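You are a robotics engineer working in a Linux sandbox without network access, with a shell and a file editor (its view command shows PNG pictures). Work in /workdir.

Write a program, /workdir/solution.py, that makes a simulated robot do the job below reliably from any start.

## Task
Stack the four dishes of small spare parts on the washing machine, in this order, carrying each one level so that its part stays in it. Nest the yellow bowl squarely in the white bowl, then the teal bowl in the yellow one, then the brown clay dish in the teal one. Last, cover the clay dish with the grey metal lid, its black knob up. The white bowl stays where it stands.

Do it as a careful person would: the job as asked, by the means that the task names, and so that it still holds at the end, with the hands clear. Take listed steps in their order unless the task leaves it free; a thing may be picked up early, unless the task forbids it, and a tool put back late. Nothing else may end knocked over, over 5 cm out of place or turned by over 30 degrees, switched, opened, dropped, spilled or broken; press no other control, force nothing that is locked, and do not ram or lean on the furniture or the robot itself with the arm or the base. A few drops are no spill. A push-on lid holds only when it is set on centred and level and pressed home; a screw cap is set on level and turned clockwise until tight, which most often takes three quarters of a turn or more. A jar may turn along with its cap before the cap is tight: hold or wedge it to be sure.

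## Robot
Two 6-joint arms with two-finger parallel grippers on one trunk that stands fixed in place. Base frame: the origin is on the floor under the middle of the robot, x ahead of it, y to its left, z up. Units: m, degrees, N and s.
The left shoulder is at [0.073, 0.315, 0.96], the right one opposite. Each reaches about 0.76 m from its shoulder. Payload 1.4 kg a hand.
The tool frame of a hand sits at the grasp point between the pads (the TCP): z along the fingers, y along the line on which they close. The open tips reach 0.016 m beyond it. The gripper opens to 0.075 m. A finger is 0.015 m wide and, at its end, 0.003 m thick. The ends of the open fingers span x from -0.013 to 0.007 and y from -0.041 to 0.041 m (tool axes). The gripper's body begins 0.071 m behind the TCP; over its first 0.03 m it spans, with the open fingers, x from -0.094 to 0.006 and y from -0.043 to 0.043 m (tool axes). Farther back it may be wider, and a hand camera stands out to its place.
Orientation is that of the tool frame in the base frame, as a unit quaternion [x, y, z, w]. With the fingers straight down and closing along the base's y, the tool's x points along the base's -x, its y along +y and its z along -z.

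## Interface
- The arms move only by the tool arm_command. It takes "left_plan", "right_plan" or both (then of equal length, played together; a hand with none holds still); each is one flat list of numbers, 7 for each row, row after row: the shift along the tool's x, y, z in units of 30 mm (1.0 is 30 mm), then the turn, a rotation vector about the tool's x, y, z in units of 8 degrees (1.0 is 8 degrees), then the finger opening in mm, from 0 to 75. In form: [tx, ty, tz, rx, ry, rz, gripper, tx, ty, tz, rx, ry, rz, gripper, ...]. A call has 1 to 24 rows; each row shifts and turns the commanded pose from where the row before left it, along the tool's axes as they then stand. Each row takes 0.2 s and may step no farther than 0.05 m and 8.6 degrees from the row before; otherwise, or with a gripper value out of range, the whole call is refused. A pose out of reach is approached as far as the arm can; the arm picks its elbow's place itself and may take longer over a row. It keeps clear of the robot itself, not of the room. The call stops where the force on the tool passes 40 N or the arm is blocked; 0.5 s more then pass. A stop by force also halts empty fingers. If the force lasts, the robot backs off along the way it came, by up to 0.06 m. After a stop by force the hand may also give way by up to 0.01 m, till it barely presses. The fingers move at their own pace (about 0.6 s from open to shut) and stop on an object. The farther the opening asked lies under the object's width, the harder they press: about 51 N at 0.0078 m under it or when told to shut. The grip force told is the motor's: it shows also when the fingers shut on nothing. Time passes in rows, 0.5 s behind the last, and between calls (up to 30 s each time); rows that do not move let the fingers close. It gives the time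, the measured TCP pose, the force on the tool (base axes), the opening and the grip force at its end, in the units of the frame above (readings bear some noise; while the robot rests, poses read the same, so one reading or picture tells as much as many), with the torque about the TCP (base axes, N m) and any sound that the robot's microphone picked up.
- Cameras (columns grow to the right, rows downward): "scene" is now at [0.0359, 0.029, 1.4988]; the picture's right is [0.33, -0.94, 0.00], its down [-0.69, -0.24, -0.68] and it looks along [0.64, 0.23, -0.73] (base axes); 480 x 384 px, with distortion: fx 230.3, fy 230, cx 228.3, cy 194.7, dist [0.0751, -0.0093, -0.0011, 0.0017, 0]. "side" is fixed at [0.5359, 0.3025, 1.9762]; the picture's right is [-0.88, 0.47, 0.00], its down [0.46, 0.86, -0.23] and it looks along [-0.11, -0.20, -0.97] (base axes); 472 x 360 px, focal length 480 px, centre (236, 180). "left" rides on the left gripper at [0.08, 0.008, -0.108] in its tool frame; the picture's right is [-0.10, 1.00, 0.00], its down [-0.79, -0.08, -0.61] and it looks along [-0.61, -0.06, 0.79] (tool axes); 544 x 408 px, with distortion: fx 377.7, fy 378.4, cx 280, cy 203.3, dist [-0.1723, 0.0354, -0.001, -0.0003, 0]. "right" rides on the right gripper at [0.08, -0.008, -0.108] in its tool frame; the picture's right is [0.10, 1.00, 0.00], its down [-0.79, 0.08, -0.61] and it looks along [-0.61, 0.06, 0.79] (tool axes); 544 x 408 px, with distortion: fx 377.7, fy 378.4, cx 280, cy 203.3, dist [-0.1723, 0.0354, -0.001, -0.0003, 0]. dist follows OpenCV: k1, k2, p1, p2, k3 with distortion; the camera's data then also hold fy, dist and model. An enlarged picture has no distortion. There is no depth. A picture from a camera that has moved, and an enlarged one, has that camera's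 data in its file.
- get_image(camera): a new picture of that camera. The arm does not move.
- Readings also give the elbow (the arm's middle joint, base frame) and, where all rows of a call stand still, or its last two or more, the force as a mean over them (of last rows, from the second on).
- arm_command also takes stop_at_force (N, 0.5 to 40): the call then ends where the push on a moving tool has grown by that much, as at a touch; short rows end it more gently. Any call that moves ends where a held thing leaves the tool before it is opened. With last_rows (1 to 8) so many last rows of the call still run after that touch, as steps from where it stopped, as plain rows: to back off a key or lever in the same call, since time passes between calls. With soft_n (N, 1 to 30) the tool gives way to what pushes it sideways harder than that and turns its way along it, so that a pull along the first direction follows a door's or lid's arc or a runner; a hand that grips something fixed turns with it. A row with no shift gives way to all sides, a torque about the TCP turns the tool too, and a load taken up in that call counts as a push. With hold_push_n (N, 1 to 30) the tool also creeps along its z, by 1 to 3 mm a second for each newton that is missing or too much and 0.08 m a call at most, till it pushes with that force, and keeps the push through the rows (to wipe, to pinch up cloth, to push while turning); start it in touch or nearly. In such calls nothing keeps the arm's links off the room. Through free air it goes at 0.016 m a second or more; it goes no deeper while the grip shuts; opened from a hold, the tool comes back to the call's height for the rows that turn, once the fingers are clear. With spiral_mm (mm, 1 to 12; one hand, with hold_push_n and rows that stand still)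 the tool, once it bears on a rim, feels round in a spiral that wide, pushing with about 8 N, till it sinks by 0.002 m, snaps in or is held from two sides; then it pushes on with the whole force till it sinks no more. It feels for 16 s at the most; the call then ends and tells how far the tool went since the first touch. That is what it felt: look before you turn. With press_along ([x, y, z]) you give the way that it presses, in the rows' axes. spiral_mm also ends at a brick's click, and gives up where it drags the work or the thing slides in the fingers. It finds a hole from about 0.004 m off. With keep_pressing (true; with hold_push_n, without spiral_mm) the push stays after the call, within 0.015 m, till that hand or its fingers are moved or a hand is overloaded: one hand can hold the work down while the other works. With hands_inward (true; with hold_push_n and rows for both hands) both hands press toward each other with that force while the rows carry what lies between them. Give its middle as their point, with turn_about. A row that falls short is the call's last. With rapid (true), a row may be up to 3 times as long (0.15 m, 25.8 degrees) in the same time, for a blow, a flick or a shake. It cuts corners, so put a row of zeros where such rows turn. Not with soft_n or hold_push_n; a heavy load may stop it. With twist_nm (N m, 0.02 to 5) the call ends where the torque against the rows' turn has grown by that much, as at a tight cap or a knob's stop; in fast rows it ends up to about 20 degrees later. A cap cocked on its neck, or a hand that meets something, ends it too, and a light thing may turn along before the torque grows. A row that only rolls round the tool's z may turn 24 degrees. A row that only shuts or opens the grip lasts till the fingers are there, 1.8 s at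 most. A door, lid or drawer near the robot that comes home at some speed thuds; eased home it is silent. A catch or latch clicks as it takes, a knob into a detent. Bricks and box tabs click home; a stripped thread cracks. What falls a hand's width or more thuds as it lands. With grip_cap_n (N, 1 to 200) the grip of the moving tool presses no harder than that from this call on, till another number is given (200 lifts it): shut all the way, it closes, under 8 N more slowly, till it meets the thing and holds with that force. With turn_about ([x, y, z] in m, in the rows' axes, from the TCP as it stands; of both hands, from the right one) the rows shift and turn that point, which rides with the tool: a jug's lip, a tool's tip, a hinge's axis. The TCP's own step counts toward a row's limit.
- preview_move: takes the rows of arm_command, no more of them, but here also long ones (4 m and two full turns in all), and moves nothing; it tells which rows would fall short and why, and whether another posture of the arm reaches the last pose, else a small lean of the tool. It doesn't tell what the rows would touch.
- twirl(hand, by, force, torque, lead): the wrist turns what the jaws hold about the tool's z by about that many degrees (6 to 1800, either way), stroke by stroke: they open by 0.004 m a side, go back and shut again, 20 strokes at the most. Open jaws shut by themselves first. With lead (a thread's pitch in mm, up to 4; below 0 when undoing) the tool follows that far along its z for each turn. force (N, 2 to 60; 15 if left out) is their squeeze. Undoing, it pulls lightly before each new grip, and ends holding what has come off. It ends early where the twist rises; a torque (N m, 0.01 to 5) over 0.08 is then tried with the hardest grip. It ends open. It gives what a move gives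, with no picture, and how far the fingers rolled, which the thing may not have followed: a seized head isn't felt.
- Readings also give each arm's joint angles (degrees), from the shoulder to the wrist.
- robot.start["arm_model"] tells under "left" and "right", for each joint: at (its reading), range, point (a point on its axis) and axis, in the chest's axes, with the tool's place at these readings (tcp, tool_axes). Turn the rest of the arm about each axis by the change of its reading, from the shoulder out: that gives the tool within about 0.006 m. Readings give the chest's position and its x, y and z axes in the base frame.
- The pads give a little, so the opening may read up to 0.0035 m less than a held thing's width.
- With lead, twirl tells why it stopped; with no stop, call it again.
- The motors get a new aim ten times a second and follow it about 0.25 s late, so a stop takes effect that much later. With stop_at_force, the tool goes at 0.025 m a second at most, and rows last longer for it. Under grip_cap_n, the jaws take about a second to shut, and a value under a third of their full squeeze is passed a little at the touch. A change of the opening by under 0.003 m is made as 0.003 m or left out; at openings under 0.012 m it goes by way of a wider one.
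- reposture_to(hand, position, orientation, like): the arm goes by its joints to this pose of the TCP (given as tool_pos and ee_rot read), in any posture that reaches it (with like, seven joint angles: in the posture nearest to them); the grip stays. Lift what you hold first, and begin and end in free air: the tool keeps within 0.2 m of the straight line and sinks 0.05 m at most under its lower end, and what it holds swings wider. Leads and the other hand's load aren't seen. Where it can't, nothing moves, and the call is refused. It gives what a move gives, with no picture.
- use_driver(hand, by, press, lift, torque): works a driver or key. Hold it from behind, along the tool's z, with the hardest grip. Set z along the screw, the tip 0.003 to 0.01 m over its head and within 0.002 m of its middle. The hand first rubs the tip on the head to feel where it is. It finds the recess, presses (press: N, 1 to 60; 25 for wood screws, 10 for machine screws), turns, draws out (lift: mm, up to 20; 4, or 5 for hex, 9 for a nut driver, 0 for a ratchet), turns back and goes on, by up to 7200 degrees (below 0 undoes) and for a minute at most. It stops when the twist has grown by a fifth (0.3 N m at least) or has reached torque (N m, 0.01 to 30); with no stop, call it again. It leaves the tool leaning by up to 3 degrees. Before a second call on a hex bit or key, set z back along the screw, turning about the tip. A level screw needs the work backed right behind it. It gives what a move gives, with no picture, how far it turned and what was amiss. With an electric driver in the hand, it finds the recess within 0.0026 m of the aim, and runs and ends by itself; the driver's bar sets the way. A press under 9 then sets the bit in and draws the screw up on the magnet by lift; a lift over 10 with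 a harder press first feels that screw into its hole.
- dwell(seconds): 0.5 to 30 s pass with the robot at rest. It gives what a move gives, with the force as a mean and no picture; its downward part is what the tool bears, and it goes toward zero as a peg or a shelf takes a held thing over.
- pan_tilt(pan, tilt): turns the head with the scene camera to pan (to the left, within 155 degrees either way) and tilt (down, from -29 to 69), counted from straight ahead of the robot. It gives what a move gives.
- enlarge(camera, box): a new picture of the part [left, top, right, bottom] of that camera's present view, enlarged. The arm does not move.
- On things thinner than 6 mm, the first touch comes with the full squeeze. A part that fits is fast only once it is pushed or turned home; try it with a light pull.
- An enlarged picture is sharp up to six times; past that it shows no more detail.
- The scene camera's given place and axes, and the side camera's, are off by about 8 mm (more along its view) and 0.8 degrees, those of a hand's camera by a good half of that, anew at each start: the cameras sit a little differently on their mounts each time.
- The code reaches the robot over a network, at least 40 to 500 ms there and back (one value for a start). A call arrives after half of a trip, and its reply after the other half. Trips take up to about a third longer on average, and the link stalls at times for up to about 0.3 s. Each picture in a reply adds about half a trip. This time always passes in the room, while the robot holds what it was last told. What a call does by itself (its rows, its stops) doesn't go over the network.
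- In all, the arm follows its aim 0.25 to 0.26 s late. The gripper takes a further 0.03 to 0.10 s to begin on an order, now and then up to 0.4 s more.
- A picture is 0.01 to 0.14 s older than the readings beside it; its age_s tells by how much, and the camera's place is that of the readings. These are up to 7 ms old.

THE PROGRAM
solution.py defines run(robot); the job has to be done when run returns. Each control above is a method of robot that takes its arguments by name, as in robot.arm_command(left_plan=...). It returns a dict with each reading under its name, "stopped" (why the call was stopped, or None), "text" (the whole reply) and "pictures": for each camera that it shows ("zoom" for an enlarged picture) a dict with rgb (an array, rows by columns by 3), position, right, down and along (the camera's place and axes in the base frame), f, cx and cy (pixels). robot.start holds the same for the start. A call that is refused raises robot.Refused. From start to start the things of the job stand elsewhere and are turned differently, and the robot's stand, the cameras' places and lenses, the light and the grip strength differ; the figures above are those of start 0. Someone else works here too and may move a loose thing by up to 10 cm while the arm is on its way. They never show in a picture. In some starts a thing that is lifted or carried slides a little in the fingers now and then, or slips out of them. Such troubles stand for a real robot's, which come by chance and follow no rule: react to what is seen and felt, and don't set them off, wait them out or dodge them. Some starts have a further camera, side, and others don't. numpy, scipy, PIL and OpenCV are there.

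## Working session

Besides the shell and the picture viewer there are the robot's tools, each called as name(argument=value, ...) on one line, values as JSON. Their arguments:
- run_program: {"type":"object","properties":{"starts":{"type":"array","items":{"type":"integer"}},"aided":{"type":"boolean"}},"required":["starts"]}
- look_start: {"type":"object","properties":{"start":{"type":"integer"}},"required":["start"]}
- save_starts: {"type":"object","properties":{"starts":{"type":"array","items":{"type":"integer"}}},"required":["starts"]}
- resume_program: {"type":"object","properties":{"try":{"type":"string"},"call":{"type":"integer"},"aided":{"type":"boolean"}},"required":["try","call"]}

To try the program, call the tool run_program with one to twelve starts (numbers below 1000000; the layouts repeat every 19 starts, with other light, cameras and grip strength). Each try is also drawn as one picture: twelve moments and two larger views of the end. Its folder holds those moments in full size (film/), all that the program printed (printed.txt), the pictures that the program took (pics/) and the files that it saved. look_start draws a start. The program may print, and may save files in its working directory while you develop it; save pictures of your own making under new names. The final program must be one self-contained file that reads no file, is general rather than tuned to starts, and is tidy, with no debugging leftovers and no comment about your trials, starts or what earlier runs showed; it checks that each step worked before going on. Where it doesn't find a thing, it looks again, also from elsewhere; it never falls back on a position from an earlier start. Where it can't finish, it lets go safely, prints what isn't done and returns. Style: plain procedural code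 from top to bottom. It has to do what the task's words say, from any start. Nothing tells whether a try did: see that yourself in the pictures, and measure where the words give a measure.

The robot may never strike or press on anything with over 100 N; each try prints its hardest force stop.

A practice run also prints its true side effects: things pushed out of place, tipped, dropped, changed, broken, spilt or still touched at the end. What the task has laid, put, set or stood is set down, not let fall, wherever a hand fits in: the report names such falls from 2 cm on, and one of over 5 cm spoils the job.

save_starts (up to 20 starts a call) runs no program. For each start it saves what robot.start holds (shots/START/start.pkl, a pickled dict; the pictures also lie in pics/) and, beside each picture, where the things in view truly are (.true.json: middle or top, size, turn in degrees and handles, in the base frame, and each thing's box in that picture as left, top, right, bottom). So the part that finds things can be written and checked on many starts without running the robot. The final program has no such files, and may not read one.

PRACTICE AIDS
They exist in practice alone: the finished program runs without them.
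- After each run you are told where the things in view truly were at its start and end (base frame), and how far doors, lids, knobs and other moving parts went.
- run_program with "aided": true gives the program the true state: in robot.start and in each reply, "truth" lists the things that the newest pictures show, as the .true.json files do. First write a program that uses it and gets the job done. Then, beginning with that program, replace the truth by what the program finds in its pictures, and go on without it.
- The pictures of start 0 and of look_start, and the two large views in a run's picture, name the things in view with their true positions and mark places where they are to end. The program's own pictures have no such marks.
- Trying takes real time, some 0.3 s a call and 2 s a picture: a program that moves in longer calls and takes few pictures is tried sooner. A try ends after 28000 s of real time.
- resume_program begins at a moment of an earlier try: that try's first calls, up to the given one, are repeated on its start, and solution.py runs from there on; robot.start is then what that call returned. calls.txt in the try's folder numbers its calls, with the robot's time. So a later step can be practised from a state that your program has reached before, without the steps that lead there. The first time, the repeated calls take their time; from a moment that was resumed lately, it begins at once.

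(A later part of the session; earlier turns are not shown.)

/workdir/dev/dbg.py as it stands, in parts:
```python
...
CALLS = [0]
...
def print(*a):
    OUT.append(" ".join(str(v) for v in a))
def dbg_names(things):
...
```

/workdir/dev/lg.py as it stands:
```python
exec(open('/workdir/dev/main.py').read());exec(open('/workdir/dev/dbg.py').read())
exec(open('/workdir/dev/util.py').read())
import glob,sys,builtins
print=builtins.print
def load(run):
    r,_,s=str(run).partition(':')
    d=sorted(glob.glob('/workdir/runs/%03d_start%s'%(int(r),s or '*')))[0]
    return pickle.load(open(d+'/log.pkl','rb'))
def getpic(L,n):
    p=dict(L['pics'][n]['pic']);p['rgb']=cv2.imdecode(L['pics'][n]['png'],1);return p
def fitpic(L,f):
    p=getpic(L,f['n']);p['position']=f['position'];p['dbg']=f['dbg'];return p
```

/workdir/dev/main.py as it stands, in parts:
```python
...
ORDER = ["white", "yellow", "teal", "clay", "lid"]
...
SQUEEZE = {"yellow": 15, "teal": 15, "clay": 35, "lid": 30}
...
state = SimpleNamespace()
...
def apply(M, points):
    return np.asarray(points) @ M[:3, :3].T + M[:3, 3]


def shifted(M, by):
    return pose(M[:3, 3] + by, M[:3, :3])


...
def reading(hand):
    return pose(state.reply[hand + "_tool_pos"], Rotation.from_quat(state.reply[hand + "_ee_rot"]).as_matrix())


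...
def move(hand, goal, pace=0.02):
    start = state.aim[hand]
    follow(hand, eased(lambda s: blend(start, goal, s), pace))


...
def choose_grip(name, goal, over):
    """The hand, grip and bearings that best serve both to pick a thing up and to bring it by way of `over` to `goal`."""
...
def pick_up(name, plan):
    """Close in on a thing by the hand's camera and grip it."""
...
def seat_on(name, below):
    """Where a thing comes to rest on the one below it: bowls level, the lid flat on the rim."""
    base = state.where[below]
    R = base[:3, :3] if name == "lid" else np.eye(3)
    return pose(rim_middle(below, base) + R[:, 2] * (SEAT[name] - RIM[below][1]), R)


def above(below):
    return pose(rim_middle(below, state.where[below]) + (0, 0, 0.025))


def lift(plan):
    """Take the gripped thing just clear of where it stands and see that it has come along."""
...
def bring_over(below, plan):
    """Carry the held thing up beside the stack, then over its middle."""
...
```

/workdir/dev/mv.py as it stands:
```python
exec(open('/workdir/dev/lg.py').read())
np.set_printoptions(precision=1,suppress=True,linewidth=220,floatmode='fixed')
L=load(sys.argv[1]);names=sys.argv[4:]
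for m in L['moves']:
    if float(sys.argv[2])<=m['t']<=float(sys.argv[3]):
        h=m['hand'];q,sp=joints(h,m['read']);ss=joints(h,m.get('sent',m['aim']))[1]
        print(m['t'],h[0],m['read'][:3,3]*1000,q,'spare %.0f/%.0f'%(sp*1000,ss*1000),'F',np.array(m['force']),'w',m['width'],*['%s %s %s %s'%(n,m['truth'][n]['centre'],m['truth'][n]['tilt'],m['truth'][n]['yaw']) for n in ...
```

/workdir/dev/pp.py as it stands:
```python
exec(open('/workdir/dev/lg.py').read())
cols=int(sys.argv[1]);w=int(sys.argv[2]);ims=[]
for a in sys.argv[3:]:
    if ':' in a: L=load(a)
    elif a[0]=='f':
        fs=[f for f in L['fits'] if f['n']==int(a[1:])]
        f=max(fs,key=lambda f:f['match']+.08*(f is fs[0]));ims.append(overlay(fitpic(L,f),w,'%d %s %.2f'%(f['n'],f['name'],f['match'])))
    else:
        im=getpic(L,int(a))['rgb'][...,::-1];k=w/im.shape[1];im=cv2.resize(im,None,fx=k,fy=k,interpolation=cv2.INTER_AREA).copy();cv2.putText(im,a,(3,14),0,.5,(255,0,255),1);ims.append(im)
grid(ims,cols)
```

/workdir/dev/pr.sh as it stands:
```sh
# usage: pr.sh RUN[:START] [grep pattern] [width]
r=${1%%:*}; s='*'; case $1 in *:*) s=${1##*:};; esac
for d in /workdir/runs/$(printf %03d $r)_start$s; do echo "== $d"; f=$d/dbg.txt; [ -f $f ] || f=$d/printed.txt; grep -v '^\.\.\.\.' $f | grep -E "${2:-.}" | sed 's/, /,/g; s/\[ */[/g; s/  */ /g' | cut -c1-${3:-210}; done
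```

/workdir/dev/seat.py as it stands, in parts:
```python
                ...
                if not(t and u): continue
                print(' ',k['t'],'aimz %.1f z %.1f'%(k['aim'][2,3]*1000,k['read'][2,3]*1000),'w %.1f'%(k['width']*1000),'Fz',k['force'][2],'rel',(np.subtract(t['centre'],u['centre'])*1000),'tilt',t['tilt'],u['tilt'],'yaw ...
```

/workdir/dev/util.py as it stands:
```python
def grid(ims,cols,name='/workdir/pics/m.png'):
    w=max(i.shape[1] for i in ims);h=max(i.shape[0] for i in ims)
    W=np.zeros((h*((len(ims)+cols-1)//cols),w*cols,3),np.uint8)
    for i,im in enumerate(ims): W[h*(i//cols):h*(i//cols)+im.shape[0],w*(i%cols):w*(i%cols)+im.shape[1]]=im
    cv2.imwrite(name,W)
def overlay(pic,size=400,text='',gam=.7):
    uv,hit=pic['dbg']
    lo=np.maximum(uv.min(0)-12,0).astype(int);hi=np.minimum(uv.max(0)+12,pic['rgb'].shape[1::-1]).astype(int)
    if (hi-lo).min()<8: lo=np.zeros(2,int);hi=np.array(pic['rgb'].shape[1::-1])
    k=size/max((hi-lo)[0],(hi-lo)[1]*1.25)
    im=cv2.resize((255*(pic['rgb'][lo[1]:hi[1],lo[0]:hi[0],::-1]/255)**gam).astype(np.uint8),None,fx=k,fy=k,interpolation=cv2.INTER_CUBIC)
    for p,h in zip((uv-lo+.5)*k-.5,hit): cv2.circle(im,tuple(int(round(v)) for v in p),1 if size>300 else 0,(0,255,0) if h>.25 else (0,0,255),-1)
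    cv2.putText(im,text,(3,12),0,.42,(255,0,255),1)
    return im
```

```bash
cd /workdir && for s in 17 1; do sh dev/pr.sh 13:$s . 200 | awk '/plan clay/{n++} n==1' | head -24; done; python3 dev/mv.py 13:17 192 215 clay reel | cut -c1-12,75-260;  python3 dev/mv.py 13:1 196 215 clay reel | cut -c1-12,75-260
```

```text
plan clay left 120 120 50 0.8
 fit 46 left clay d [27.8 -2.5 23.8] tilt [-2.7 0.6] m 0.54 c 1 dbt 0.7 err [14. 2. 13.]
 fit 47 left clay d [-1.1 3.9 -0.2] tilt [-2.8 0.6] m 0.61 c 1 dbt 0.6 err [13. 6. 12.]
 fit 48 left clay d [-0.6 3.6 1.8] tilt [-3.6 0.6] m 0.71 c 1 dbt 0.8 err [13. 10. 14.]
 fit 49 left clay d [1.9 -0.6 -1.2] tilt [-2.6 0.4] m 0.73 c 1 dbt 0.6 err [14. 9. 13.]
 fit 50 left clay d [-1.2 -1.1 2.5] tilt [-4.4 0.8] m 0.66 c 1 dbt 0.7 err [14. 8. 16.]
 fit 51 left clay d [-1.2 2.7 3.8] tilt [-6.4 0.7] m 0.54 c 1 dbt 0.8 err [14. 11. 19.]
 before close t 191.9 w 0.045 0.0 F [0.0,0.1,0.6] lag [1. -0. 2.] | teal [0.615,0.131,0.929] 2 98.0 | clay [0.73,0.309,0.878] 0 90.0 | part [0. 0.] 0
 touch t 196.1 w 0.0043 6.3 F [-11.6,-1.9,0.5] lag [2. -3. 2.] | teal [0.615,0.131,0.929] 2 98.0 | clay [0.739,0.314,0.879] 1 98.0 | part [3. -1.] 1
 closed t 197.1 w 0.0043 32.4 F [2.1,-0.7,2.3] lag [2. -3. 2.] | teal [0.615,0.131,0.929] 2 98.0 | clay [0.739,0.314,0.879] 2 98.0 | part [3. -1.] 2
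 fit 52 scene clay d [7.4 6.1 -2.1] tilt [-0.2 1. ] m 0.46 c 1 dbt 2.1 err [-16. 5. -10.]
 lifted t 201.3 w 0.0043 32.1 F [9.7,0.4,-1.9] lag [-9. 1. -20.] | teal [0.615,0.131,0.929] 2 98.0 | clay [0.742,0.318,0.89] 1 98.0 | part [3. -2.] 1
 !! t 204.5 stopped stopped in row 10 (left hand): the held thing left the tool; the commanded pose is now the measured one
The clay dish: the left arm was stopped: stopped in row 10 (left hand): the held thing left the tool; the commanded pose is now the measured one.
 SETBACK t 204.5 w 0.0 42.2 F [3.1,-0.8,2.4] lag [0. 0. 0.] | teal [0.615,0.131,0.929] 2 98.0 | clay [0.711,0.34,0.878] 0 106.0 | part [-9. -17.] 90
 fit 53 scene clay d [-25.6 -4.9 -1.7] tilt [-1.2 -0.6] m 0.50 c 1 dbt 1.3 err [-137. -208. 72.]
 stands? clay [-25.6 -4.9 -1.7] [-1.2 -0.6]
 fit 54 scene clay d [0.9 0.5 -0.7] tilt [-1.2 -0.6] m 0.50 c 1 dbt 1.4 err [-136. -208. 71.]
snap begin clay call 174
plan clay left 120 120 40 0.3
 fit 43 left clay d [5.8 -6.3 3.6] tilt [-2.2 1.2] m 0.55 c 1 dbt 0.5 err [13. -0. 2.]
 fit 44 left clay d [0.5 0.8 0.7] tilt [-1.2 1.3] m 0.53 c 1 dbt 0.8 err [13. 0. 3.]
 fit 45 left clay d [-0.4 0. 0.3] tilt [-1.3 1.2] m 0.54 c 1 dbt 0.8 err [13. 1. 3.]
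 before close t 185.6 w 0.0447 0.0 F [-6.8,-0.5,-0.9] lag [-1. -0. -0.] | teal [0.533,0.051,0.94] 1 96.0 | clay [0.651,0.23,0.878] 0 90.0 | part [0. 0.] 0
 touch t 191.2 w 0.0073 6.9 F [-7.4,-0.9,0.2] lag [-0. -2. -1.] | teal [0.533,0.051,0.94] 1 96.0 | clay [0.657,0.231,0.878] 0 96.0 | part [1. 0.] 0
 closed t 192.4 w 0.007 28.3 F [-5.3,-0.1,-0.7] lag [0. -2. -1.] | teal [0.533,0.051,0.94] 1 96.0 | clay [0.657,0.231,0.878] 0 96.0 | part [1. 0.] 0
 fit 46 scene clay d [4.5 2. -3.4] tilt [0.8 -3.1] m 0.47 c 1 dbt 1.7 err [6. 6. -1.]
 lifted t 197.1 w 0.0067 27.7 F [-2.1,0.3,-4.2] lag [-12. 3. -24.] | teal [0.533,0.051,0.94] 1 96.0 | clay [0.655,0.235,0.886] 3 96.0 | part [1. 0.] 3
 fit 47 scene clay d [0.3 0.7 -3.2] tilt [-4.1 -0.2] m 0.51 c 1 dbt 1.4 err [5. 6. -2.]
 beside t 203.4 w 0.0067 27.8 F [-0.4,0.1,-4.5] lag [-8. 3. -27.] | teal [0.533,0.051,0.94] 1 96.0 | clay [0.629,0.199,1.021] 4 92.0 | part [1. 0.] 4
 fit 48 scene teal d [0.1 0. -0.3] tilt [-0.7 -0.9] m 0.77 c 1 dbt 1.3 err [6. 7. -4.]
 !! t 206.7 stopped stopped in row 5 (left hand): the held thing left the tool; the commanded pose is now the measured one
 !! t 206.7 heard thud
The clay dish: the left arm was stopped: stopped in row 5 (left hand): the held thing left the tool; the commanded pose is now the measured one.
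 SETBACK t 206.7 w 0.0 39.3 F [-0.5,0.2,-1.4] lag [0. 0. 0.] | teal [0.533,0.051,0.94] 1 96.0 | clay [0.548,0.32,0.884] 22 20.0
 fit 49 scene clay d [-22.7 -2.6 -3.1] tilt [-1.1 -1.2] m 0.49 c 1 dbt 1.2 err [-32. -270. 87.]
 stands? clay [-22.7 -2.6 -3.1] [-1.1 -1.2]
 fit 50 scene clay d [-0. 0. -0.] tilt [-1.1 -1.2] m 0.49 c 1 dbt 1.3 err [-32. -270. 87.]
snap begin clay call 144
194.1 l [710/37 F [-4.2 -1.4  1.2] w 0.0238 clay [0.73, 0.309, 0.878] 0 90.0 reel [0.73, 0.309, 0.871] 0 90.0
196.1 l [711/37 F [-11.6  -1.9   0.5] w 0.0043 clay [0.739, 0.314, 0.879] 1 98.0 reel [0.742, 0.313, 0.872] 1 108.0
197.1 l [711/37 F [ 2.1 -0.7  2.3] w 0.0043 clay [0.739, 0.314, 0.879] 2 98.0 reel [0.742, 0.313, 0.872] 2 108.0
198.7 l [702/31 F [ 5.1 -0.9 -0.6] w 0.0043 clay [0.726, 0.316, 0.88] 3 98.0 reel [0.729, 0.314, 0.873] 3 107.0
200.1 l [707/31 F [-9.1 -1.1 -3.2] w 0.0043 clay [0.732, 0.318, 0.882] 2 98.0 reel [0.735, 0.316, 0.875] 2 107.0
201.3 l [715/31 F [ 9.7  0.4 -1.9] w 0.0043 clay [0.742, 0.318, 0.89] 1 98.0 reel [0.745, 0.316, 0.884] 1 108.0
204.5 l [ 70 27/26 F [ 3.1 -0.8  2.4] w 0.0 clay [0.711, 0.34, 0.878] 0 106.0 reel [0.702, 0.323, 0.869] 90 52.0
206.1 l [ 70 27/27 F [ 0.9 -1.1  0.3] w 0.0202 clay [0.711, 0.34, 0.878] 0 106.0 reel [0.702, 0.323, 0.869] 90 52.0
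208.6 l [ 66 45/43 F [7.2 0.8 1.6] w 0.0202 clay [0.711, 0.34, 0.878] 0 106.0 reel [0.702, 0.323, 0.869] 90 52.0
210.5 l [ 61 53/54 F [ 9.5 -0.2  4.6] w 0.0202 clay [0.711, 0.34, 0.878] 0 106.0 reel [0.702, 0.323, 0.869] 90 52.0
213.3 l [ 43 111/111 F [ 3.4 -0.4  2.2] w 0.0202 clay [0.711, 0.34, 0.878] 0 106.0 reel [0.702, 0.323, 0.869] 90 52.0
197.1 l [639/48 F [-2.1  0.3 -4.2] w 0.0067 clay [0.655, 0.235, 0.886] 3 96.0 reel [0.656, 0.235, 0.879] 3 96.0
200.6 l [630/32 F [ 3.5  0.5 -4.2] w 0.0067 clay [0.644, 0.216, 0.955] 0 94.0 reel [0.645, 0.216, 0.948] 0 95.0
203.4 l [ 61 28/27 F [-0.4  0.1 -4.5] w 0.0067 clay [0.629, 0.199, 1.021] 4 92.0 reel [0.63, 0.199, 1.014] 4 93.0
206.7 l [ 60 34/36 F [-0.5  0.2 -1.4] w 0.0 clay [0.548, 0.32, 0.884] 22 20.0
208.5 l [ 60 34/34 F [-2.5  1.0 -2.0] w 0.02 clay [0.548, 0.326, 0.878] 0 23.0
211.1 l [ 57 30/30 F [ 0.0  0.8 -1.7] w 0.02 clay [0.548, 0.326, 0.878] 0 23.0
213.1 l [ 52 14/14 F [ 0.8  0.9 -2.5] w 0.02 clay [0.548, 0.326, 0.878] 0 23.0
```

```bash
cd /workdir && cat > dev/resume.py <<'EOF'
# usage: resume.py RUN:START TAG INDEX EXPFILE   (EXPFILE defines exp(plan))
exec(open('/workdir/dev/lg.py').read())
import base64,zlib
L=load(sys.argv[1]);tag,call,blob=[s for s in L['snaps'] if s[0]==sys.argv[2]][int(sys.argv[3])]
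src=open('/workdir/dev/main.py').read()+open('/workdir/dev/dbg.py').read()+open(sys.argv[4]).read()+'''
def plain_run(robot):
    import base64, zlib
    keep, plan = pickle.loads(zlib.decompress(base64.b64decode(%r)))
    vars(state).update(keep)
    state.robot, state.reply = robot, robot.start
    CALLS[0] = %d
    if "left_tool_pos" not in state.reply:
        state.reply = robot.dwell(seconds=0.5)
    exp(plan)
'''%(base64.b64encode(zlib.compress(blob)),call)
open('/workdir/solution.py','w').write(src)
print('call',call,[(s[0],s[1]) for s in L['snaps']])
EOF
cat > dev/grips.py <<'EOF'
exec(open('/workdir/dev/lg.py').read())
np.set_printoptions(precision=1,suppress=True,linewidth=220,floatmode='fixed')
name=sys.argv[1]
for run in sys.argv[2:]:
    L=load(run);ms=L['moves']
    for i,m in enumerate(ms[1:],1):
        t=ms[i-1]['truth'].get(name)
        if t and m['width']<.015 and ms[i-1]['width']>.015 and np.linalg.norm(np.subtract(t['centre'],m['read'][:3,3]))<.11:
            u=m['truth'].get(name)
            print(run,m['hand'][0],m['t'],'w %.1f'%(m['width']*1000),'tcp-dish',(ms[i-1]['read'][:3,3]-t['centre'])*1000,'tilt %.0f'%np.degrees(np.arccos(-m['read'][2,2])),'moved',(np.subtract(u['centre'],t['centre'])*1000),u['tilt'],u['yaw']-t['yaw'])
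EOF
python3 dev/grips.py clay 11:0 11:3 11:5 12:3 12:5 13:17 13:14 13:9 13:1 13:2 13:4 13:6; python3 dev/pp.py 3 400 13:17 f49 f51 52 13:1 f45 46 47
```

```text
11:0 l 202.3 w 4.7 tcp-dish [-22.6  62.0  25.0] tilt 42 moved [5.0 5.0 0.0] 1 7.0
11:3 l 188.9 w 11.5 tcp-dish [-6.1 61.1 24.3] tilt 46 moved [1.0 3.0 0.0] 0 2.0
12:3 l 189.8 w 4.7 tcp-dish [-8.2 61.9 33.3] tilt 46 moved [4.0 3.0 0.0] 0 0.0
12:5 l 195.4 w 9.1 tcp-dish [-9.0 65.7 21.2] tilt 40 moved [0.0 3.0 0.0] 0 1.0
13:17 l 196.1 w 4.3 tcp-dish [-19.5  71.9  41.6] tilt 56 moved [9.0 5.0 1.0] 1 8.0
13:14 l 208.2 w 4.4 tcp-dish [-23.2  57.8  26.5] tilt 51 moved [7.0 3.0 0.0] 1 8.0
13:1 l 191.2 w 7.3 tcp-dish [-10.1  64.6  25.6] tilt 41 moved [6.0 1.0 0.0] 0 6.0
13:4 l 157.9 w 6.2 tcp-dish [-13.7  65.9  24.9] tilt 42 moved [1.0 3.0 0.0] 0 1.0
13:6 l 201.3 w 4.6 tcp-dish [-19.8  66.8  28.8] tilt 42 moved [3.0 4.0 0.0] 0 5.0
```

View /workdir/pics/m.png

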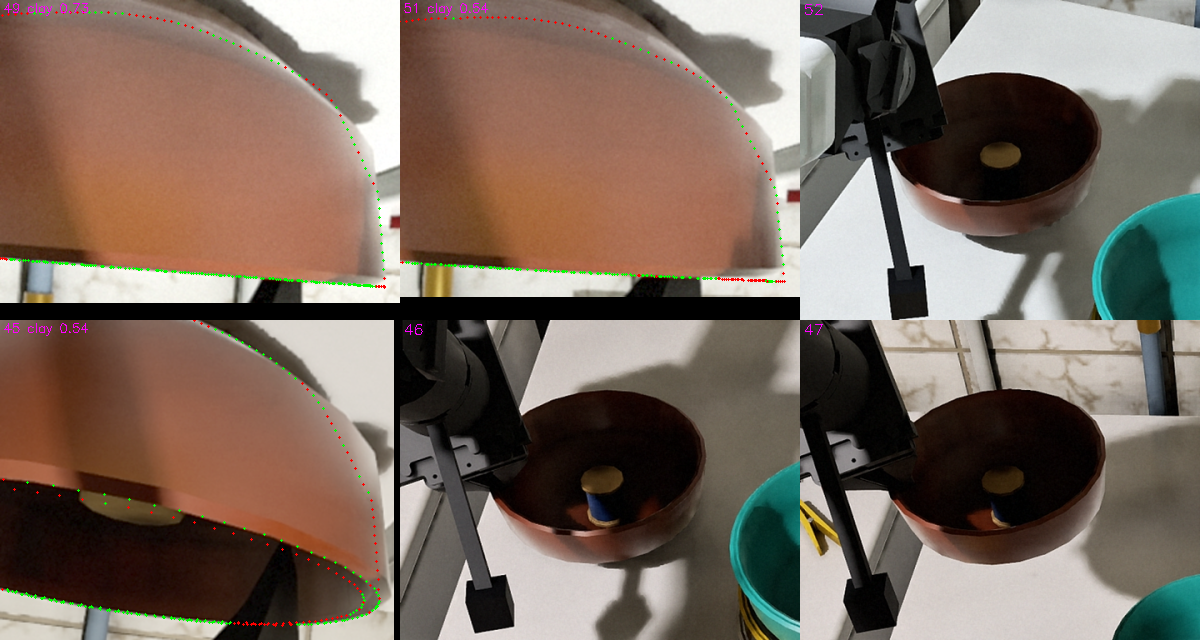

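```bash
cd /workdir && cat > dev/x1.py <<'EOF'
def rel(tag):
    t = dbg_names(state.reply.get("truth")); h = state.busy
    c, r = t.get("clay"), t.get("reel")
    builtins.print(tag, state.reply["time_s"], state.reply[h + "_grip_width"], state.reply[h + "_finger_force"], c and ((apply(np.linalg.inv(reading(h)), c["centre"]) * 1000).round(), c["centre"], c["tilt"]), r and r["tilt"])
plain_follow = follow
def follow(hand, poses, openings=None, **k):
    try:
        plain_follow(hand, poses, openings, **k)
    finally:
        if state.held: rel("mv")
def exp(plan):
    SQUEEZE["clay"] = 200
    name, below = "clay", "teal"
    plan = choose_grip(name, seat_on(name, below), above(below))
    pick_up(name, plan)
    lift(plan)
    bring_over(below, plan)
    for k in range(3):
        move(plan.hand, shifted(state.aim[plan.hand], (0, 0.03, 0)), 0.012)
        move(plan.hand, shifted(state.aim[plan.hand], (0, -0.03, 0)), 0.012)
EOF
python3 dev/resume.py 13:1 "begin clay" 0 dev/x1.py
```

```text
call 115 [('begin yellow', 14), ('over yellow', 38), ('seated yellow', 54), ('begin teal', 61), ('over teal', 88), ('seated teal', 107), ('begin clay', 115), ('begin clay', 144), ('over clay', 169), ('seated clay', 187), ('begin clay', 195), ('over clay', 241), ('seated clay', 282), ('begin clay', 290), ('over clay', 323), ('seated clay', 347), ('begin lid', 355), ('begin lid', 373), ('begin lid', 387), ('begin lid', 399)]
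```

resume_program(try="013_start1", call=115, aided=true)

```text
start 1: the program ran to its end; ended at 228 s after 41 calls; force stops 0; side effects: reel tipped; reel was pushed out of place; picture: runs/014_start1/film.png
truly, at the start (base frame, m): plastic bowl middle [0.471, 0.25, 0.883], turned 90.0 degrees; breakfast bowl top [0.531, 0.05, 0.855], turned 90.0 degrees; plastic bowl middle [0.651, -0.14, 0.883], turned 90.0 degrees; mill bowl top [0.471, 0.25, 0.855], turned 90.0 degrees; clay bowl middle [0.651, 0.23, 0.878], turned 90.0 degrees; fruit bowl top [0.651, -0.14, 0.855], turned 90.0 degrees; pot lid middle [0.471, -0.16, 0.873], turned 90.0 degrees; washing machine start button middle [0.404, -0.225, 0.76], slid to -0.0 (shut 0.0, open 0.002); coat button middle [0.471, 0.25, 0.857], turned 90.0 degrees; tumble dryer start button middle [0.384, 0.415, 0.76], slid to -0.0 (shut 0.0, open 0.002); clothes peg middle [0.483, 0.42, 0.855], turned 121.0 degrees; washing machine power button middle [0.404, -0.12, 0.76], slid to -0.0 (shut 0.0, open 0.002); arm of a red peg middle [0.491, 0.427, 0.855], turned to -0.0 degrees (shut 0.0, open 22.0); washing machine soap drawer middle [0.487, 0.216, 0.77], slid to 0.0 (shut 0.0, open 0.2); tumble dryer power button middle [0.384, 0.52, 0.76], slid to -0.0 (shut 0.0, open 0.002); clothes peg middle [0.506, 0.48, 0.855], turned 113.0 degrees
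truly, at the end (base frame, m): plastic bowl middle [0.532, 0.05, 0.906], turned 72.0 degrees; breakfast bowl top [0.532, 0.05, 0.855], turned 89.0 degrees; plastic bowl middle [0.533, 0.051, 0.94], turned 96.0 degrees; mill bowl top [0.532, 0.049, 0.878], turned 72.0 degrees; clay bowl middle [0.628, 0.264, 0.886], turned 155.0 degrees; fruit bowl top [0.533, 0.052, 0.912], turned 96.0 degrees; pot lid middle [0.471, -0.16, 0.873], turned 90.0 degrees; tap washer middle [0.533, 0.051, 0.914], turned 100.0 degrees; arm of a yellow peg middle [0.582, 0.421, 0.855], turned to -0.0 degrees (shut 0.0, open 22.0); coat button middle [0.531, 0.05, 0.88], turned 72.0 degrees; bowl middle [0.532, 0.05, 0.883], turned 89.0 degrees; clothes peg middle [0.579, 0.432, 0.855], turned 4.0 degrees; hex nut middle [0.532, 0.05, 0.859], turned 89.0 degrees; clothes peg middle [0.638, 0.444, 0.855], turned 86.0 degrees; arm of a green peg middle [0.649, 0.445, 0.855], turned to -0.0 degrees (shut 0.0, open 22.0); arm of a red peg middle [0.491, 0.427, 0.855], turned to -0.0 degrees (shut 0.0, open 22.0)
truly, parts that move: washing machine start button slides from 0 (shut) to 2 (open) mm: -0 at the start, -0 to -0 on the way, -0 at the end; tumble dryer start button slides from 0 (shut) to 2 (open) mm: -0 at the start, -0 to -0 on the way, -0 at the end; washing machine power button slides from 0 (shut) to 2 (open) mm: -0 at the start, -0 to -0 on the way, -0 at the end; arm of a red peg turns from 0 (shut) to 22 (open) degrees: -0 at the start, -0 to -0 on the way, -0 at the end; washing machine soap drawer slides from 0 (shut) to 200 (open) mm: 0 at the start, 0 to 0 on the way, 0 at the end; tumble dryer power button slides from 0 (shut) to 2 (open) mm: -0 at the start, -0 to -0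 on the way, -0 at the end; arm of a yellow peg turns from 0 (shut) to 22 (open) degrees: -0 at the start, -0 to -0 on the way, -0 at the end; arm of a pink peg turns from 0 (shut) to 22 (open) degrees: -0 at the start, -0 to -0 on the way, -0 at the end
mv 215.9 0.0085 43.5 (array([ 31., -57.,  25.]), [0.658, 0.238, 0.879], 2) 2
mv 217.3 0.0085 43.7 (array([ 31., -56.,  26.]), [0.654, 0.239, 0.882], 4) 4
mv 218.7 0.0085 43.7 (array([ 31., -56.,  25.]), [0.661, 0.238, 0.888], 2) 2
mv 222.4 0.0085 43.4 (array([ 29., -54.,  27.]), [0.641, 0.215, 0.954], 1) 1
mv 225.2 0.0085 43.9 (array([ 30., -54.,  26.]), [0.628, 0.198, 1.021], 3) 3
mv 228.2 0.0 37.6 (array([105.,  59., 143.]), [0.643, 0.26, 0.893], 38) None
  !! t 228.2 stopped stopped in row 3 (left hand): the held thing left the tool; the commanded pose is now the measured one
Traceback (most recent call last):
  File "solution.py", line 931, in run
    plain_run(Counting(robot))
    ~~~~~~~~~^^^^^^^^^^^^^^^^^
  File "solution.py", line 967, in
```

```bash
cd /workdir && sed -i 's/    SQUEEZE\["clay"\] = 200/    SQUEEZE["clay"] = 200; BITE["clay"] = 0.030/' dev/x1.py && python3 dev/resume.py 13:1 "begin clay" 0 dev/x1.py | cut -c1-20
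```

```text
call 115 [('begin ye
```

resume_program(try="013_start1", call=115, aided=true)

```text
start 1: the program ran to its end; ended at 230 s after 38 calls; force stops 0; side effects: clay bowl is still touched; picture: runs/015_start1/film.png
truly, at the start (base frame, m): plastic bowl middle [0.471, 0.25, 0.883], turned 90.0 degrees; breakfast bowl top [0.531, 0.05, 0.855], turned 90.0 degrees; plastic bowl middle [0.651, -0.14, 0.883], turned 90.0 degrees; mill bowl top [0.471, 0.25, 0.855], turned 90.0 degrees; clay bowl middle [0.651, 0.23, 0.878], turned 90.0 degrees; fruit bowl top [0.651, -0.14, 0.855], turned 90.0 degrees; pot lid middle [0.471, -0.16, 0.873], turned 90.0 degrees; washing machine start button middle [0.404, -0.225, 0.76], slid to -0.0 (shut 0.0, open 0.002); coat button middle [0.471, 0.25, 0.857], turned 90.0 degrees; tumble dryer start button middle [0.384, 0.415, 0.76], slid to -0.0 (shut 0.0, open 0.002); clothes peg middle [0.483, 0.42, 0.855], turned 121.0 degrees; washing machine power button middle [0.404, -0.12, 0.76], slid to -0.0 (shut 0.0, open 0.002); arm of a red peg middle [0.491, 0.427, 0.855], turned to -0.0 degrees (shut 0.0, open 22.0); washing machine soap drawer middle [0.487, 0.216, 0.77], slid to 0.0 (shut 0.0, open 0.2); tumble dryer power button middle [0.384, 0.52, 0.76], slid to -0.0 (shut 0.0, open 0.002); clothes peg middle [0.506, 0.48, 0.855], turned 113.0 degrees
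truly, at the end (base frame, m): plastic bowl middle [0.532, 0.05, 0.906], turned 72.0 degrees; plastic bowl middle [0.533, 0.051, 0.94], turned 96.0 degrees; mill bowl top [0.532, 0.049, 0.878], turned 72.0 degrees; clay bowl middle [0.536, 0.057, 1.028], turned 79.0 degrees; fruit bowl top [0.533, 0.052, 0.912], turned 96.0 degrees; pot lid middle [0.471, -0.16, 0.873], turned 90.0 degrees; thread reel middle [0.541, 0.049, 1.021], turned 89.0 degrees; tap washer middle [0.533, 0.051, 0.914], turned 100.0 degrees; bowl middle [0.532, 0.05, 0.883], turned 89.0 degrees; washing machine soap drawer middle [0.487, 0.216, 0.77], slid to 0.0 (shut 0.0, open 0.2); washing machine program dial middle [0.396, 0.035, 0.776], turned to -0.0 degrees (shut 0.0, open 315.0); arm of a yellow peg middle [0.582, 0.421, 0.855], turned to -0.0 degrees (shut 0.0, open 22.0); clothes peg middle [0.483, 0.42, 0.855], turned 121.0 degrees; arm of a red peg middle [0.491, 0.427, 0.855], turned to -0.0 degrees (shut 0.0, open 22.0); dosing cup middle [0.841, 0.0, 0.88], turned 90.0 degrees; clothes peg middle [0.579, 0.432, 0.855], turned 4.0 degrees
truly, parts that move: washing machine start button slides from 0 (shut) to 2 (open) mm: -0 at the start, -0 to -0 on the way, -0 at the end; tumble dryer start button slides from 0 (shut) to 2 (open) mm: -0 at the start, -0 to -0 on the way, -0 at the end; washing machine power button slides from 0 (shut) to 2 (open) mm: -0 at the start, -0 to -0 on the way, -0 at the end; arm of a red peg turns from 0 (shut) to 22 (open) degrees: -0 at the start, -0 to -0 on the way, -0 at the end; washing machine soap drawer slides from 0 (shut) to 200 (open) mm: 0 at the start, 0 to 0 on the way, 0 at the end; tumble dryer power button slides from 0 (shut)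 to 2 (open) mm: -0 at the start, -0 to -0 on the way, -0 at the end; arm of a yellow peg turns from 0 (shut) to 22 (open) degrees: -0 at the start, -0 to -0 on the way, -0 at the end; arm of a pink peg turns from 0 (shut) to 22 (open) degrees: -0 at the start, -0 to -0 on the way, -0 at the end
mv 201.4 0.0095 50.5 (array([ 24., -55.,  17.]), [0.656, 0.237, 0.88], 4) 4
mv 202.8 0.0095 51.2 (array([ 25., -55.,  18.]), [0.658, 0.236, 0.884], 3) 3
mv 204.0 0.0095 50.9 (array([ 24., -54.,  18.]), [0.664, 0.236, 0.888], 2) 2
mv 207.6 0.0092 51.4 (array([ 24., -54.,  18.]), [0.641, 0.215, 0.96], 1) 1
mv 210.3 0.0092 50.9 (array([ 25., -53.,  18.]), [0.629, 0.195, 1.029], 3) 3
mv 211.6 0.0092 50.9 (array([ 25., -56.,  17.]), [0.627, 0.195, 1.023], 3) 3
mv 214.9 0.0092 50.7 (array([ 25., -54.,  17.]), [0.6, 0.157, 1.024], 2) 2
mv 218.9 0.0092 51.1 (array([ 25., -54.,  18.]), [0.535, 0.056, 1.024], 1) 1
mv 221.3 0.0085 48.7 (array([ 26., -57.,  18.]), [0.535, 0.084, 1.027], 4) 4
mv 223.1 0.0085 48.8 (array([ 25., -54.,  18.]), [0.534, 0.057, 1.027], 4) 4
mv 224.8 0.0085 48.0 (array([ 27., -57.,  18.]), [0.535, 0.083, 1.027], 4) 4
mv 226.6 0.0085 48.7 (array([ 25., -54.,  18.]), [0.534, 0.057, 1.028], 4) 4
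mv 228.4 0.0085 48.1 (array([ 27., -56.,  18.]), [0.534, 0.084, 1.027], 4) 4
mv 230.2 0.0085 48.4 (array([ 25., -54.,  19.]), [0.536, 0.057, 1.028], 4) 4
```

```bash
cd /workdir && grep -n " 20[3-6]\.[0-9] s" runs/013_start1/calls.txt; cat > dev/x2.py <<'EOF'

def plain_run(robot):
    state.robot, state.reply = robot, robot.dwell(seconds=0.5)
    h = "left"
    def rel(tag):
        t = dbg_names(state.reply.get("truth")); c = t.get("clay")
        builtins.print(tag, state.reply["time_s"], state.reply[h + "_grip_width"], state.reply[h + "_finger_force"], c and ((apply(np.linalg.inv(reading(h)), c["centre"]) * 1000).round(), c["centre"], c["tilt"], c["yaw"]))
        return state.reply[h + "_grip_width"] > 0.001
    def go(d, n):
        v = reading(h)[:3, :3].T @ np.array(d) / 0.03
        state.reply = robot.arm_command(left_plan=[float(x) for x in [*v, 0, 0, 0, 0] * n])
    go((0, 0, 0), 1)
    rel("start")
    for k in range(3):
        go((0, 0, 0), 20)
        if not rel("still"): return
    for k in range(8):
        go((-0.00055, -0.00084, 0), 5)
        if not rel("slow"): return
    for d in ((0, 0.008, 0), (0, -0.008, 0), (0, 0, 0.008), (0, 0, -0.008)):
        go(d, 3)
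        if not rel("quick"): return
EOF
cat dev/main.py dev/dbg.py dev/x2.py > solution.py
```

```text
133:133 203.4 s arm_command
134:134 203.6 s enlarge
135:135 204.2 s enlarge
136:136 206.7 s arm_command
```

resume_program(try="013_start1", call=135, aided=true)

```text
start 1: the program ran to its end; ended at 241 s after 17 calls; force stops 0; side effects: clay bowl is still touched; picture: runs/016_start1/film.png
truly, at the start (base frame, m): plastic bowl middle [0.471, 0.25, 0.883], turned 90.0 degrees; breakfast bowl top [0.531, 0.05, 0.855], turned 90.0 degrees; plastic bowl middle [0.651, -0.14, 0.883], turned 90.0 degrees; mill bowl top [0.471, 0.25, 0.855], turned 90.0 degrees; clay bowl middle [0.651, 0.23, 0.878], turned 90.0 degrees; fruit bowl top [0.651, -0.14, 0.855], turned 90.0 degrees; pot lid middle [0.471, -0.16, 0.873], turned 90.0 degrees; washing machine start button middle [0.404, -0.225, 0.76], slid to -0.0 (shut 0.0, open 0.002); coat button middle [0.471, 0.25, 0.857], turned 90.0 degrees; tumble dryer start button middle [0.384, 0.415, 0.76], slid to -0.0 (shut 0.0, open 0.002); clothes peg middle [0.483, 0.42, 0.855], turned 121.0 degrees; washing machine power button middle [0.404, -0.12, 0.76], slid to -0.0 (shut 0.0, open 0.002); arm of a red peg middle [0.491, 0.427, 0.855], turned to -0.0 degrees (shut 0.0, open 22.0); washing machine soap drawer middle [0.487, 0.216, 0.77], slid to 0.0 (shut 0.0, open 0.2); tumble dryer power button middle [0.384, 0.52, 0.76], slid to -0.0 (shut 0.0, open 0.002); clothes peg middle [0.506, 0.48, 0.855], turned 113.0 degrees
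truly, at the end (base frame, m): plastic bowl middle [0.532, 0.05, 0.906], turned 72.0 degrees; plastic bowl middle [0.533, 0.051, 0.94], turned 96.0 degrees; mill bowl top [0.532, 0.049, 0.878], turned 72.0 degrees; clay bowl middle [0.605, 0.164, 1.016], turned 91.0 degrees; fruit bowl top [0.533, 0.052, 0.912], turned 96.0 degrees; pot lid middle [0.471, -0.16, 0.873], turned 90.0 degrees; thread reel middle [0.606, 0.164, 1.009], turned 91.0 degrees; tap washer middle [0.533, 0.051, 0.914], turned 100.0 degrees; bowl middle [0.532, 0.05, 0.883], turned 89.0 degrees; arm of a yellow peg middle [0.582, 0.421, 0.855], turned to -0.0 degrees (shut 0.0, open 22.0); clothes peg middle [0.579, 0.432, 0.855], turned 4.0 degrees; washing machine soap drawer middle [0.487, 0.216, 0.77], slid to 0.0 (shut 0.0, open 0.2); clothes peg middle [0.483, 0.42, 0.855], turned 121.0 degrees; arm of a red peg middle [0.491, 0.427, 0.855], turned to -0.0 degrees (shut 0.0, open 22.0); clothes peg middle [0.638, 0.444, 0.855], turned 86.0 degrees; arm of a green peg middle [0.649, 0.445, 0.855], turned to -0.0 degrees (shut 0.0, open 22.0)
truly, parts that move: washing machine start button slides from 0 (shut) to 2 (open) mm: -0 at the start, -0 to -0 on the way, -0 at the end; tumble dryer start button slides from 0 (shut) to 2 (open) mm: -0 at the start, -0 to -0 on the way, -0 at the end; washing machine power button slides from 0 (shut) to 2 (open) mm: -0 at the start, -0 to -0 on the way, -0 at the end; arm of a red peg turns from 0 (shut) to 22 (open) degrees: -0 at the start, -0 to -0 on the way, -0 at the end; washing machine soap drawer slides from 0 (shut) to 200 (open) mm: 0 at the start, 0 to 0 on the way, 0 at the end; tumble dryer power button slides from 0 (shut) to 2 (open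) mm: -0 at the start, -0 to -0 on the way, -0 at the end; arm of a yellow peg turns from 0 (shut) to 22 (open) degrees: -0 at the start, -0 to -0 on the way, -0 at the end; arm of a pink peg turns from 0 (shut) to 22 (open) degrees: -0 at the start, -0 to -0 on the way, -0 at the end
start 206.6 0.0065 30.6 (array([ 35., -50.,  28.]), [0.629, 0.199, 1.02], 6, 91.0)
still 211.5 0.0065 30.1 (array([ 34., -50.,  27.]), [0.629, 0.199, 1.021], 6, 91.0)
still 216.3 0.0065 30.7 (array([ 34., -51.,  27.]), [0.629, 0.198, 1.022], 7, 91.0)
still 221.1 0.0065 30.4 (array([ 35., -51.,  27.]), [0.629, 0.198, 1.022], 7, 91.0)
slow 222.9 0.0065 29.9 (array([ 35., -50.,  28.]), [0.626, 0.195, 1.021], 6, 91.0)
slow 224.8 0.0065 30.5 (array([ 35., -51.,  27.]), [0.623, 0.189, 1.022], 6, 91.0)
slow 226.6 0.0065 30.4 (array([ 35., -50.,  27.]), [0.62, 0.186, 1.02], 6, 91.0)
slow 228.4 0.0065 29.7 (array([ 35., -50.,  27.]), [0.617, 0.182, 1.02], 6, 91.0)
slow 230.2 0.0065 29.8 (array([ 35., -50.,  27.]), [0.614, 0.178, 1.019], 6, 91.0)
slow 231.9 0.0065 30.2 (array([ 35., -50.,  27.]), [0.612, 0.174, 1.02], 6, 91.0)
slow 233.7 0.0065 30.1 (array([ 35., -51.,  27.]), [0.609, 0.169, 1.02], 6, 91.0)
slow 235.5 0.0065 29.9 (array([ 35., -51.,  28.]), [0.607, 0.165, 1.019], 6, 91.0)
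quick 236.9 0.0065 29.6 (array([ 36., -52.,  27.]), [0.607, 0.185, 1.019], 6, 91.0)
quick 238.3 0.0065 29.4 (array([ 35., -51.,  27.]), [0.605, 0.164, 1.026], 7, 91.0)
quick 239.7 0.0065 30.1 (array([ 35., -51.,  27.]), [0.604, 0.164, 1.057], 8, 91.0)
quick 241.1 0.0065 29.9 (array([ 35., -50.,  27.]), [0.605, 0.164, 1.016], 6, 91.0)
```

```bash
cd /workdir && cat > dev/slides.py <<'EOF'
exec(open('/workdir/dev/lg.py').read())
np.set_printoptions(precision=0,suppress=True,linewidth=220,floatmode='fixed')
for run in sys.argv[1:]:
    L=load(run);p=None;out=[]
    for m in L['moves']:
        cur=None
        if m['width']<.036 and (m['width']<.0125 or .03<m['width']<.0345):
            c=[(np.linalg.norm(np.subtract(t['centre'],m['read'][:3,3])),n) for n,t in m['truth'].items() if n in ORDER[1:] and (n=='lid')==(m['width']>.02)]
            if c and min(c)[0]<.1:
                n=min(c)[1];t=m['truth'][n];cur=(n,apply(np.linalg.inv(m['read']),t['centre'])*1000,m['width']*1000,t)
        if cur and (not p or p[0]!=cur[0]): t0=m['t']
        if cur and p and p[0]==cur[0] and (abs(cur[1]-p[1]).max()>4.2 or abs(cur[2]-p[2])>.35) and m['t']-t0>1.5:
            out.append('%s+%.0f z%.0f d%s w%.1f>%.1f'%(n[0],m['t']-t0,t['centre'][2]*1000-850,cur[1]-p[1],p[2],cur[2]))
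        p=cur
    print(run,' | '.join(out))
EOF
python3 dev/slides.py 11:0 11:3 11:5 11:17 12:3 12:5 12:17 13:17 13:14 13:9 13:1 13:2 13:4 13:6 13:7
```

```text
11:0 t+14 z137 d[6. 5. 3.] w2.6>2.6 | l+9 z188 d[-1. -5.  1.] w32.5>32.5 | l+15 z47 d[2. 5. 0.] w32.5>32.5 | l+15 z46 d[1. 5. 1.] w32.5>32.5 | l+9 z189 d[-1. -5. -1.] w32.5>32.5 | l+15 z48 d[ 0.  6. -1.] w32.5>32.2 | l+8 z190 d[-2. -5. -1.] w32.5>32.5 | l+15 z51 d[-0.  6. -1.] w32.5>32.5 | l+8 z193 d[-1. -4.  0.] w32.8>32.8 | l+14 z52 d[ 1.  5. -0.] w32.8>32.8
11:3 l+10 z207 d[-1. -6. -2.] w32.8>32.8 | l+17 z51 d[0. 6. 0.] w32.8>32.8 | l+10 z194 d[-1. -6. -0.] w33.0>33.0 | l+16 z53 d[-1.  5. -0.] w33.0>33.0 | l+9 z200 d[-2. -6. -0.] w32.8>32.8 | l+16 z59 d[-0.  6. -0.] w32.8>32.8 | l+16 z46 d[0. 6. 1.] w33.0>33.0
11:5 
11:17 t+6 z35 d[-0.  1. -0.] w7.2>6.8
12:3 l+9 z208 d[-2. -6. -1.] w33.0>33.0
12:5 
12:17 y+15 z62 d[6. 1. 8.] w2.9>2.2 | t+6 z97 d[27. 14.  2.] w7.9>7.9 | t+7 z137 d[-20.  -7.  -6.] w7.9>7.9 | t+9 z125 d[-9. -3. -2.] w7.9>7.9 | t+11 z157 d[7. 5. 3.] w7.9>7.9 | t+13 z105 d[-4. -2. -2.] w7.9>7.9
13:17 t+7 z92 d[ 1. -3.  0.] w7.6>6.8 | t+22 z98 d[-1.  1.  5.] w6.8>5.8 | t+30 z79 d[-1.  0.  0.] w5.8>5.4 | t+3 z93 d[ 0. -0.  0.] w5.4>5.8 | t+11 z131 d[ 7. -4.  3.] w5.8>5.4
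13:14 l+7 z112 d[-1. -5.  1.] w32.9>32.9
13:9 
13:1 y+15 z110 d[ 6.  1. 11.] w2.5>2.0 | t+12 z142 d[ 5. -1.  2.] w2.2>2.0 | t+11 z147 d[ 1. -5.  3.] w2.2>2.2
13:2 
13:4 
13:6 l+2 z163 d[-0. -0.  0.] w33.0>32.5
13:7 
```

```bash
cd /workdir && cat > dev/held.py <<'EOF'
exec(open('/workdir/dev/lg.py').read())
np.set_printoptions(precision=0,suppress=True,linewidth=220,floatmode='fixed')
L=load(sys.argv[1]);n=sys.argv[2];part=dict(yellow="button", teal="washer", clay="reel").get(n)
for m in L['moves']:
    t=m['truth'].get(n)
    if t and float(sys.argv[3])<=m['t']<=float(sys.argv[4]):
        p=m['truth'].get(part)
        print(m['t'],'w%.1f'%(m['width']*1000),'tcp-dish',(m['read'][:3,3]-t['centre'])*1000,'z',t['centre'][2],'tilt',t['tilt'],t['yaw'],p and (np.subtract(p['centre'],t['centre'])*1000,p['tilt']))
EOF
python3 dev/held.py 13:1 yellow 34 70; echo; python3 dev/held.py 12:17 yellow 44 60; echo;  python3 dev/held.py 13:17 teal 112 150
```

```text
34.5 w45.0 tcp-dish [-21.  65.  33.] z 0.883 tilt 0 90.0 (array([  0.,   0., -26.]), 0)
35.8 w45.0 tcp-dish [-18.  66.  35.] z 0.883 tilt 0 90.0 (array([  0.,   0., -26.]), 0)
38.0 w22.0 tcp-dish [-16.  66.  36.] z 0.883 tilt 0 90.0 (array([  0.,   0., -26.]), 0)
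40.7 w2.5 tcp-dish [-18.  64.  34.] z 0.885 tilt 2 93.0 (array([ -1.,   0., -27.]), 2)
41.9 w2.5 tcp-dish [-18.  64.  34.] z 0.885 tilt 2 93.0 (array([ -1.,   0., -27.]), 2)
43.4 w2.5 tcp-dish [-18.  62.  35.] z 0.898 tilt 1 93.0 (array([ -1.,   0., -26.]), 1)
46.0 w2.5 tcp-dish [-16.  61.  37.] z 0.936 tilt 0 92.0 (array([  0.,   0., -26.]), 0)
48.0 w2.5 tcp-dish [-14.  62.  36.] z 0.97 tilt 1 90.0 (array([ -1.,   1., -26.]), 1)
51.4 w2.5 tcp-dish [-8. 62. 37.] z 0.969 tilt 1 84.0 (array([ -1.,   1., -26.]), 1)
55.6 w2.0 tcp-dish [ 2. 63. 50.] z 0.96 tilt 6 73.0 (array([  2.,   2., -26.]), 6)
57.6 w2.0 tcp-dish [ 6. 67. 46.] z 0.973 tilt 2 73.0 (array([  0.,   0., -26.]), 2)
60.3 w2.0 tcp-dish [ 6. 67. 46.] z 0.927 tilt 1 73.0 (array([  0.,   0., -26.]), 1)
62.2 w2.0 tcp-dish [ 5. 66. 47.] z 0.92 tilt 1 73.0 (array([ -1.,   1., -26.]), 1)
63.9 w2.0 tcp-dish [ 5. 66. 46.] z 0.915 tilt 1 73.0 (array([  0.,   1., -26.]), 1)
65.6 w2.0 tcp-dish [ 5. 65. 46.] z 0.914 tilt 1 73.0 (array([  0.,   0., -26.]), 1)
67.3 w2.0 tcp-dish [ 5. 65. 46.] z 0.912 tilt 1 73.0 (array([  0.,   1., -26.]), 1)
69.0 w2.0 tcp-dish [ 5. 65. 44.] z 0.907 tilt 1 73.0 (array([  0.,   0., -27.]), 1)

44.9 w2.9 tcp-dish [-39.  51.  37.] z 0.971 tilt 1 98.0 (array([  8.,   2., -26.]), 1)
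46.9 w2.9 tcp-dish [-35.  53.  37.] z 0.973 tilt 2 93.0 (array([  8.,   1., -26.]), 2)
50.1 w2.9 tcp-dish [-27.  57.  38.] z 0.976 tilt 2 84.0 (array([  7.,   0., -26.]), 2)
52.4 w2.2 tcp-dish [-28.  58.  46.] z 0.912 tilt 1 85.0 (array([  6.,   0., -26.]), 1)
53.4 w2.2 tcp-dish [-28.  60.  45.] z 0.922 tilt 1 85.0 (array([  7.,  -1., -26.]), 1)
54.7 w2.2 tcp-dish [-27.  60.  45.] z 0.914 tilt 1 85.0 (array([  7.,  -1., -26.]), 1)
55.9 w2.2 tcp-dish [-28.  60.  45.] z 0.913 tilt 2 85.0 (array([  7.,  -1., -26.]), 2)
57.2 w2.2 tcp-dish [-27.  60.  45.] z 0.909 tilt 2 85.0 (array([  8.,  -1., -26.]), 2)
58.5 w2.2 tcp-dish [-28.  61.  45.] z 0.904 tilt 1 85.0 (array([  7.,   0., -26.]), 1)
59.7 w2.2 tcp-dish [-29.  59.  45.] z 0.902 tilt 2 85.0 (array([  7.,   0., -26.]), 2)

112.9 w7.6 tcp-dish [-64.  30.  38.] z 0.894 tilt 1 94.0 (array([  0.,   0., -26.]), 1)
114.0 w7.6 tcp-dish [-64.  28.  36.] z 0.91 tilt 3 94.0 (array([  1.,  -1., -26.]), 3)
115.0 w7.6 tcp-dish [-64.  30.  36.] z 0.894 tilt 2 94.0 (array([  0.,  -1., -26.]), 2)
117.6 w6.8 tcp-dish [-68.  27.  36.] z 0.942 tilt 4 98.0 (array([  1.,   0., -26.]), 4)
120.4 w6.8 tcp-dish [-58.  46.  36.] z 1.006 tilt 4 80.0 (array([  1.,  -1., -27.]), 4)
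121.6 w6.8 tcp-dish [-58.  47.  38.] z 0.979 tilt 2 80.0 (array([  0.,   0., -26.]), 2)
124.3 w6.8 tcp-dish [-61.  43.  40.] z 0.977 tilt 2 84.0 (array([  0.,   0., -26.]), 2)
128.1 w6.8 tcp-dish [-70.  32.  37.] z 0.997 tilt 5 94.0 (array([  2.,   0., -26.]), 5)
129.4 w6.8 tcp-dish [-70.  32.  39.] z 0.987 tilt 3 95.0 (array([  1.,   0., -26.]), 3)
130.4 w6.8 tcp-dish [-68.  30.  39.] z 0.985 tilt 3 95.0 (array([  0.,   0., -26.]), 3)
132.8 w5.8 tcp-dish [-68.  27.  41.] z 0.948 tilt 4 98.0 (array([ -1.,  -2., -26.]), 4)
134.1 w5.8 tcp-dish [-68.  29.  40.] z 0.944 tilt 2 97.0 (array([ -1.,  -4., -27.]), 2)
135.3 w5.8 tcp-dish [-70.  31.  39.] z 0.943 tilt 2 97.0 (array([ -1.,  -4., -27.]), 2)
136.6 w5.8 tcp-dish [-69.  31.  39.] z 0.938 tilt 2 97.0 (array([ -1.,  -4., -26.]), 2)
137.9 w5.8 tcp-dish [-69.  32.  40.] z 0.935 tilt 2 97.0 (array([  0.,  -4., -26.]), 2)
139.2 w5.8 tcp-dish [-70.  31.  40.] z 0.929 tilt 2 97.0 (array([ -1.,  -4., -26.]), 2)
140.4 w5.4 tcp-dish [-70.  31.  39.] z 0.929 tilt 2 97.0 (array([  0.,  -4., -26.]), 2)
141.7 w5.4 tcp-dish [-71.  31.  39.] z 0.929 tilt 3 97.0 (array([ -1.,  -4., -26.]), 3)
143.6 w25.6 tcp-dish [-71.  30.  36.] z 0.929 tilt 2 98.0 (array([ -1.,  -4., -26.]), 2)
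146.0 w25.6 tcp-dish [-90.  -7.  62.] z 0.929 tilt 2 98.0 (array([ -1.,  -4., -26.]), 2)
147.8 w25.6 tcp-dish [-110.  -56.  113.] z 0.929 tilt 2 98.0 (array([ -1.,  -4., -26.]), 2)
```

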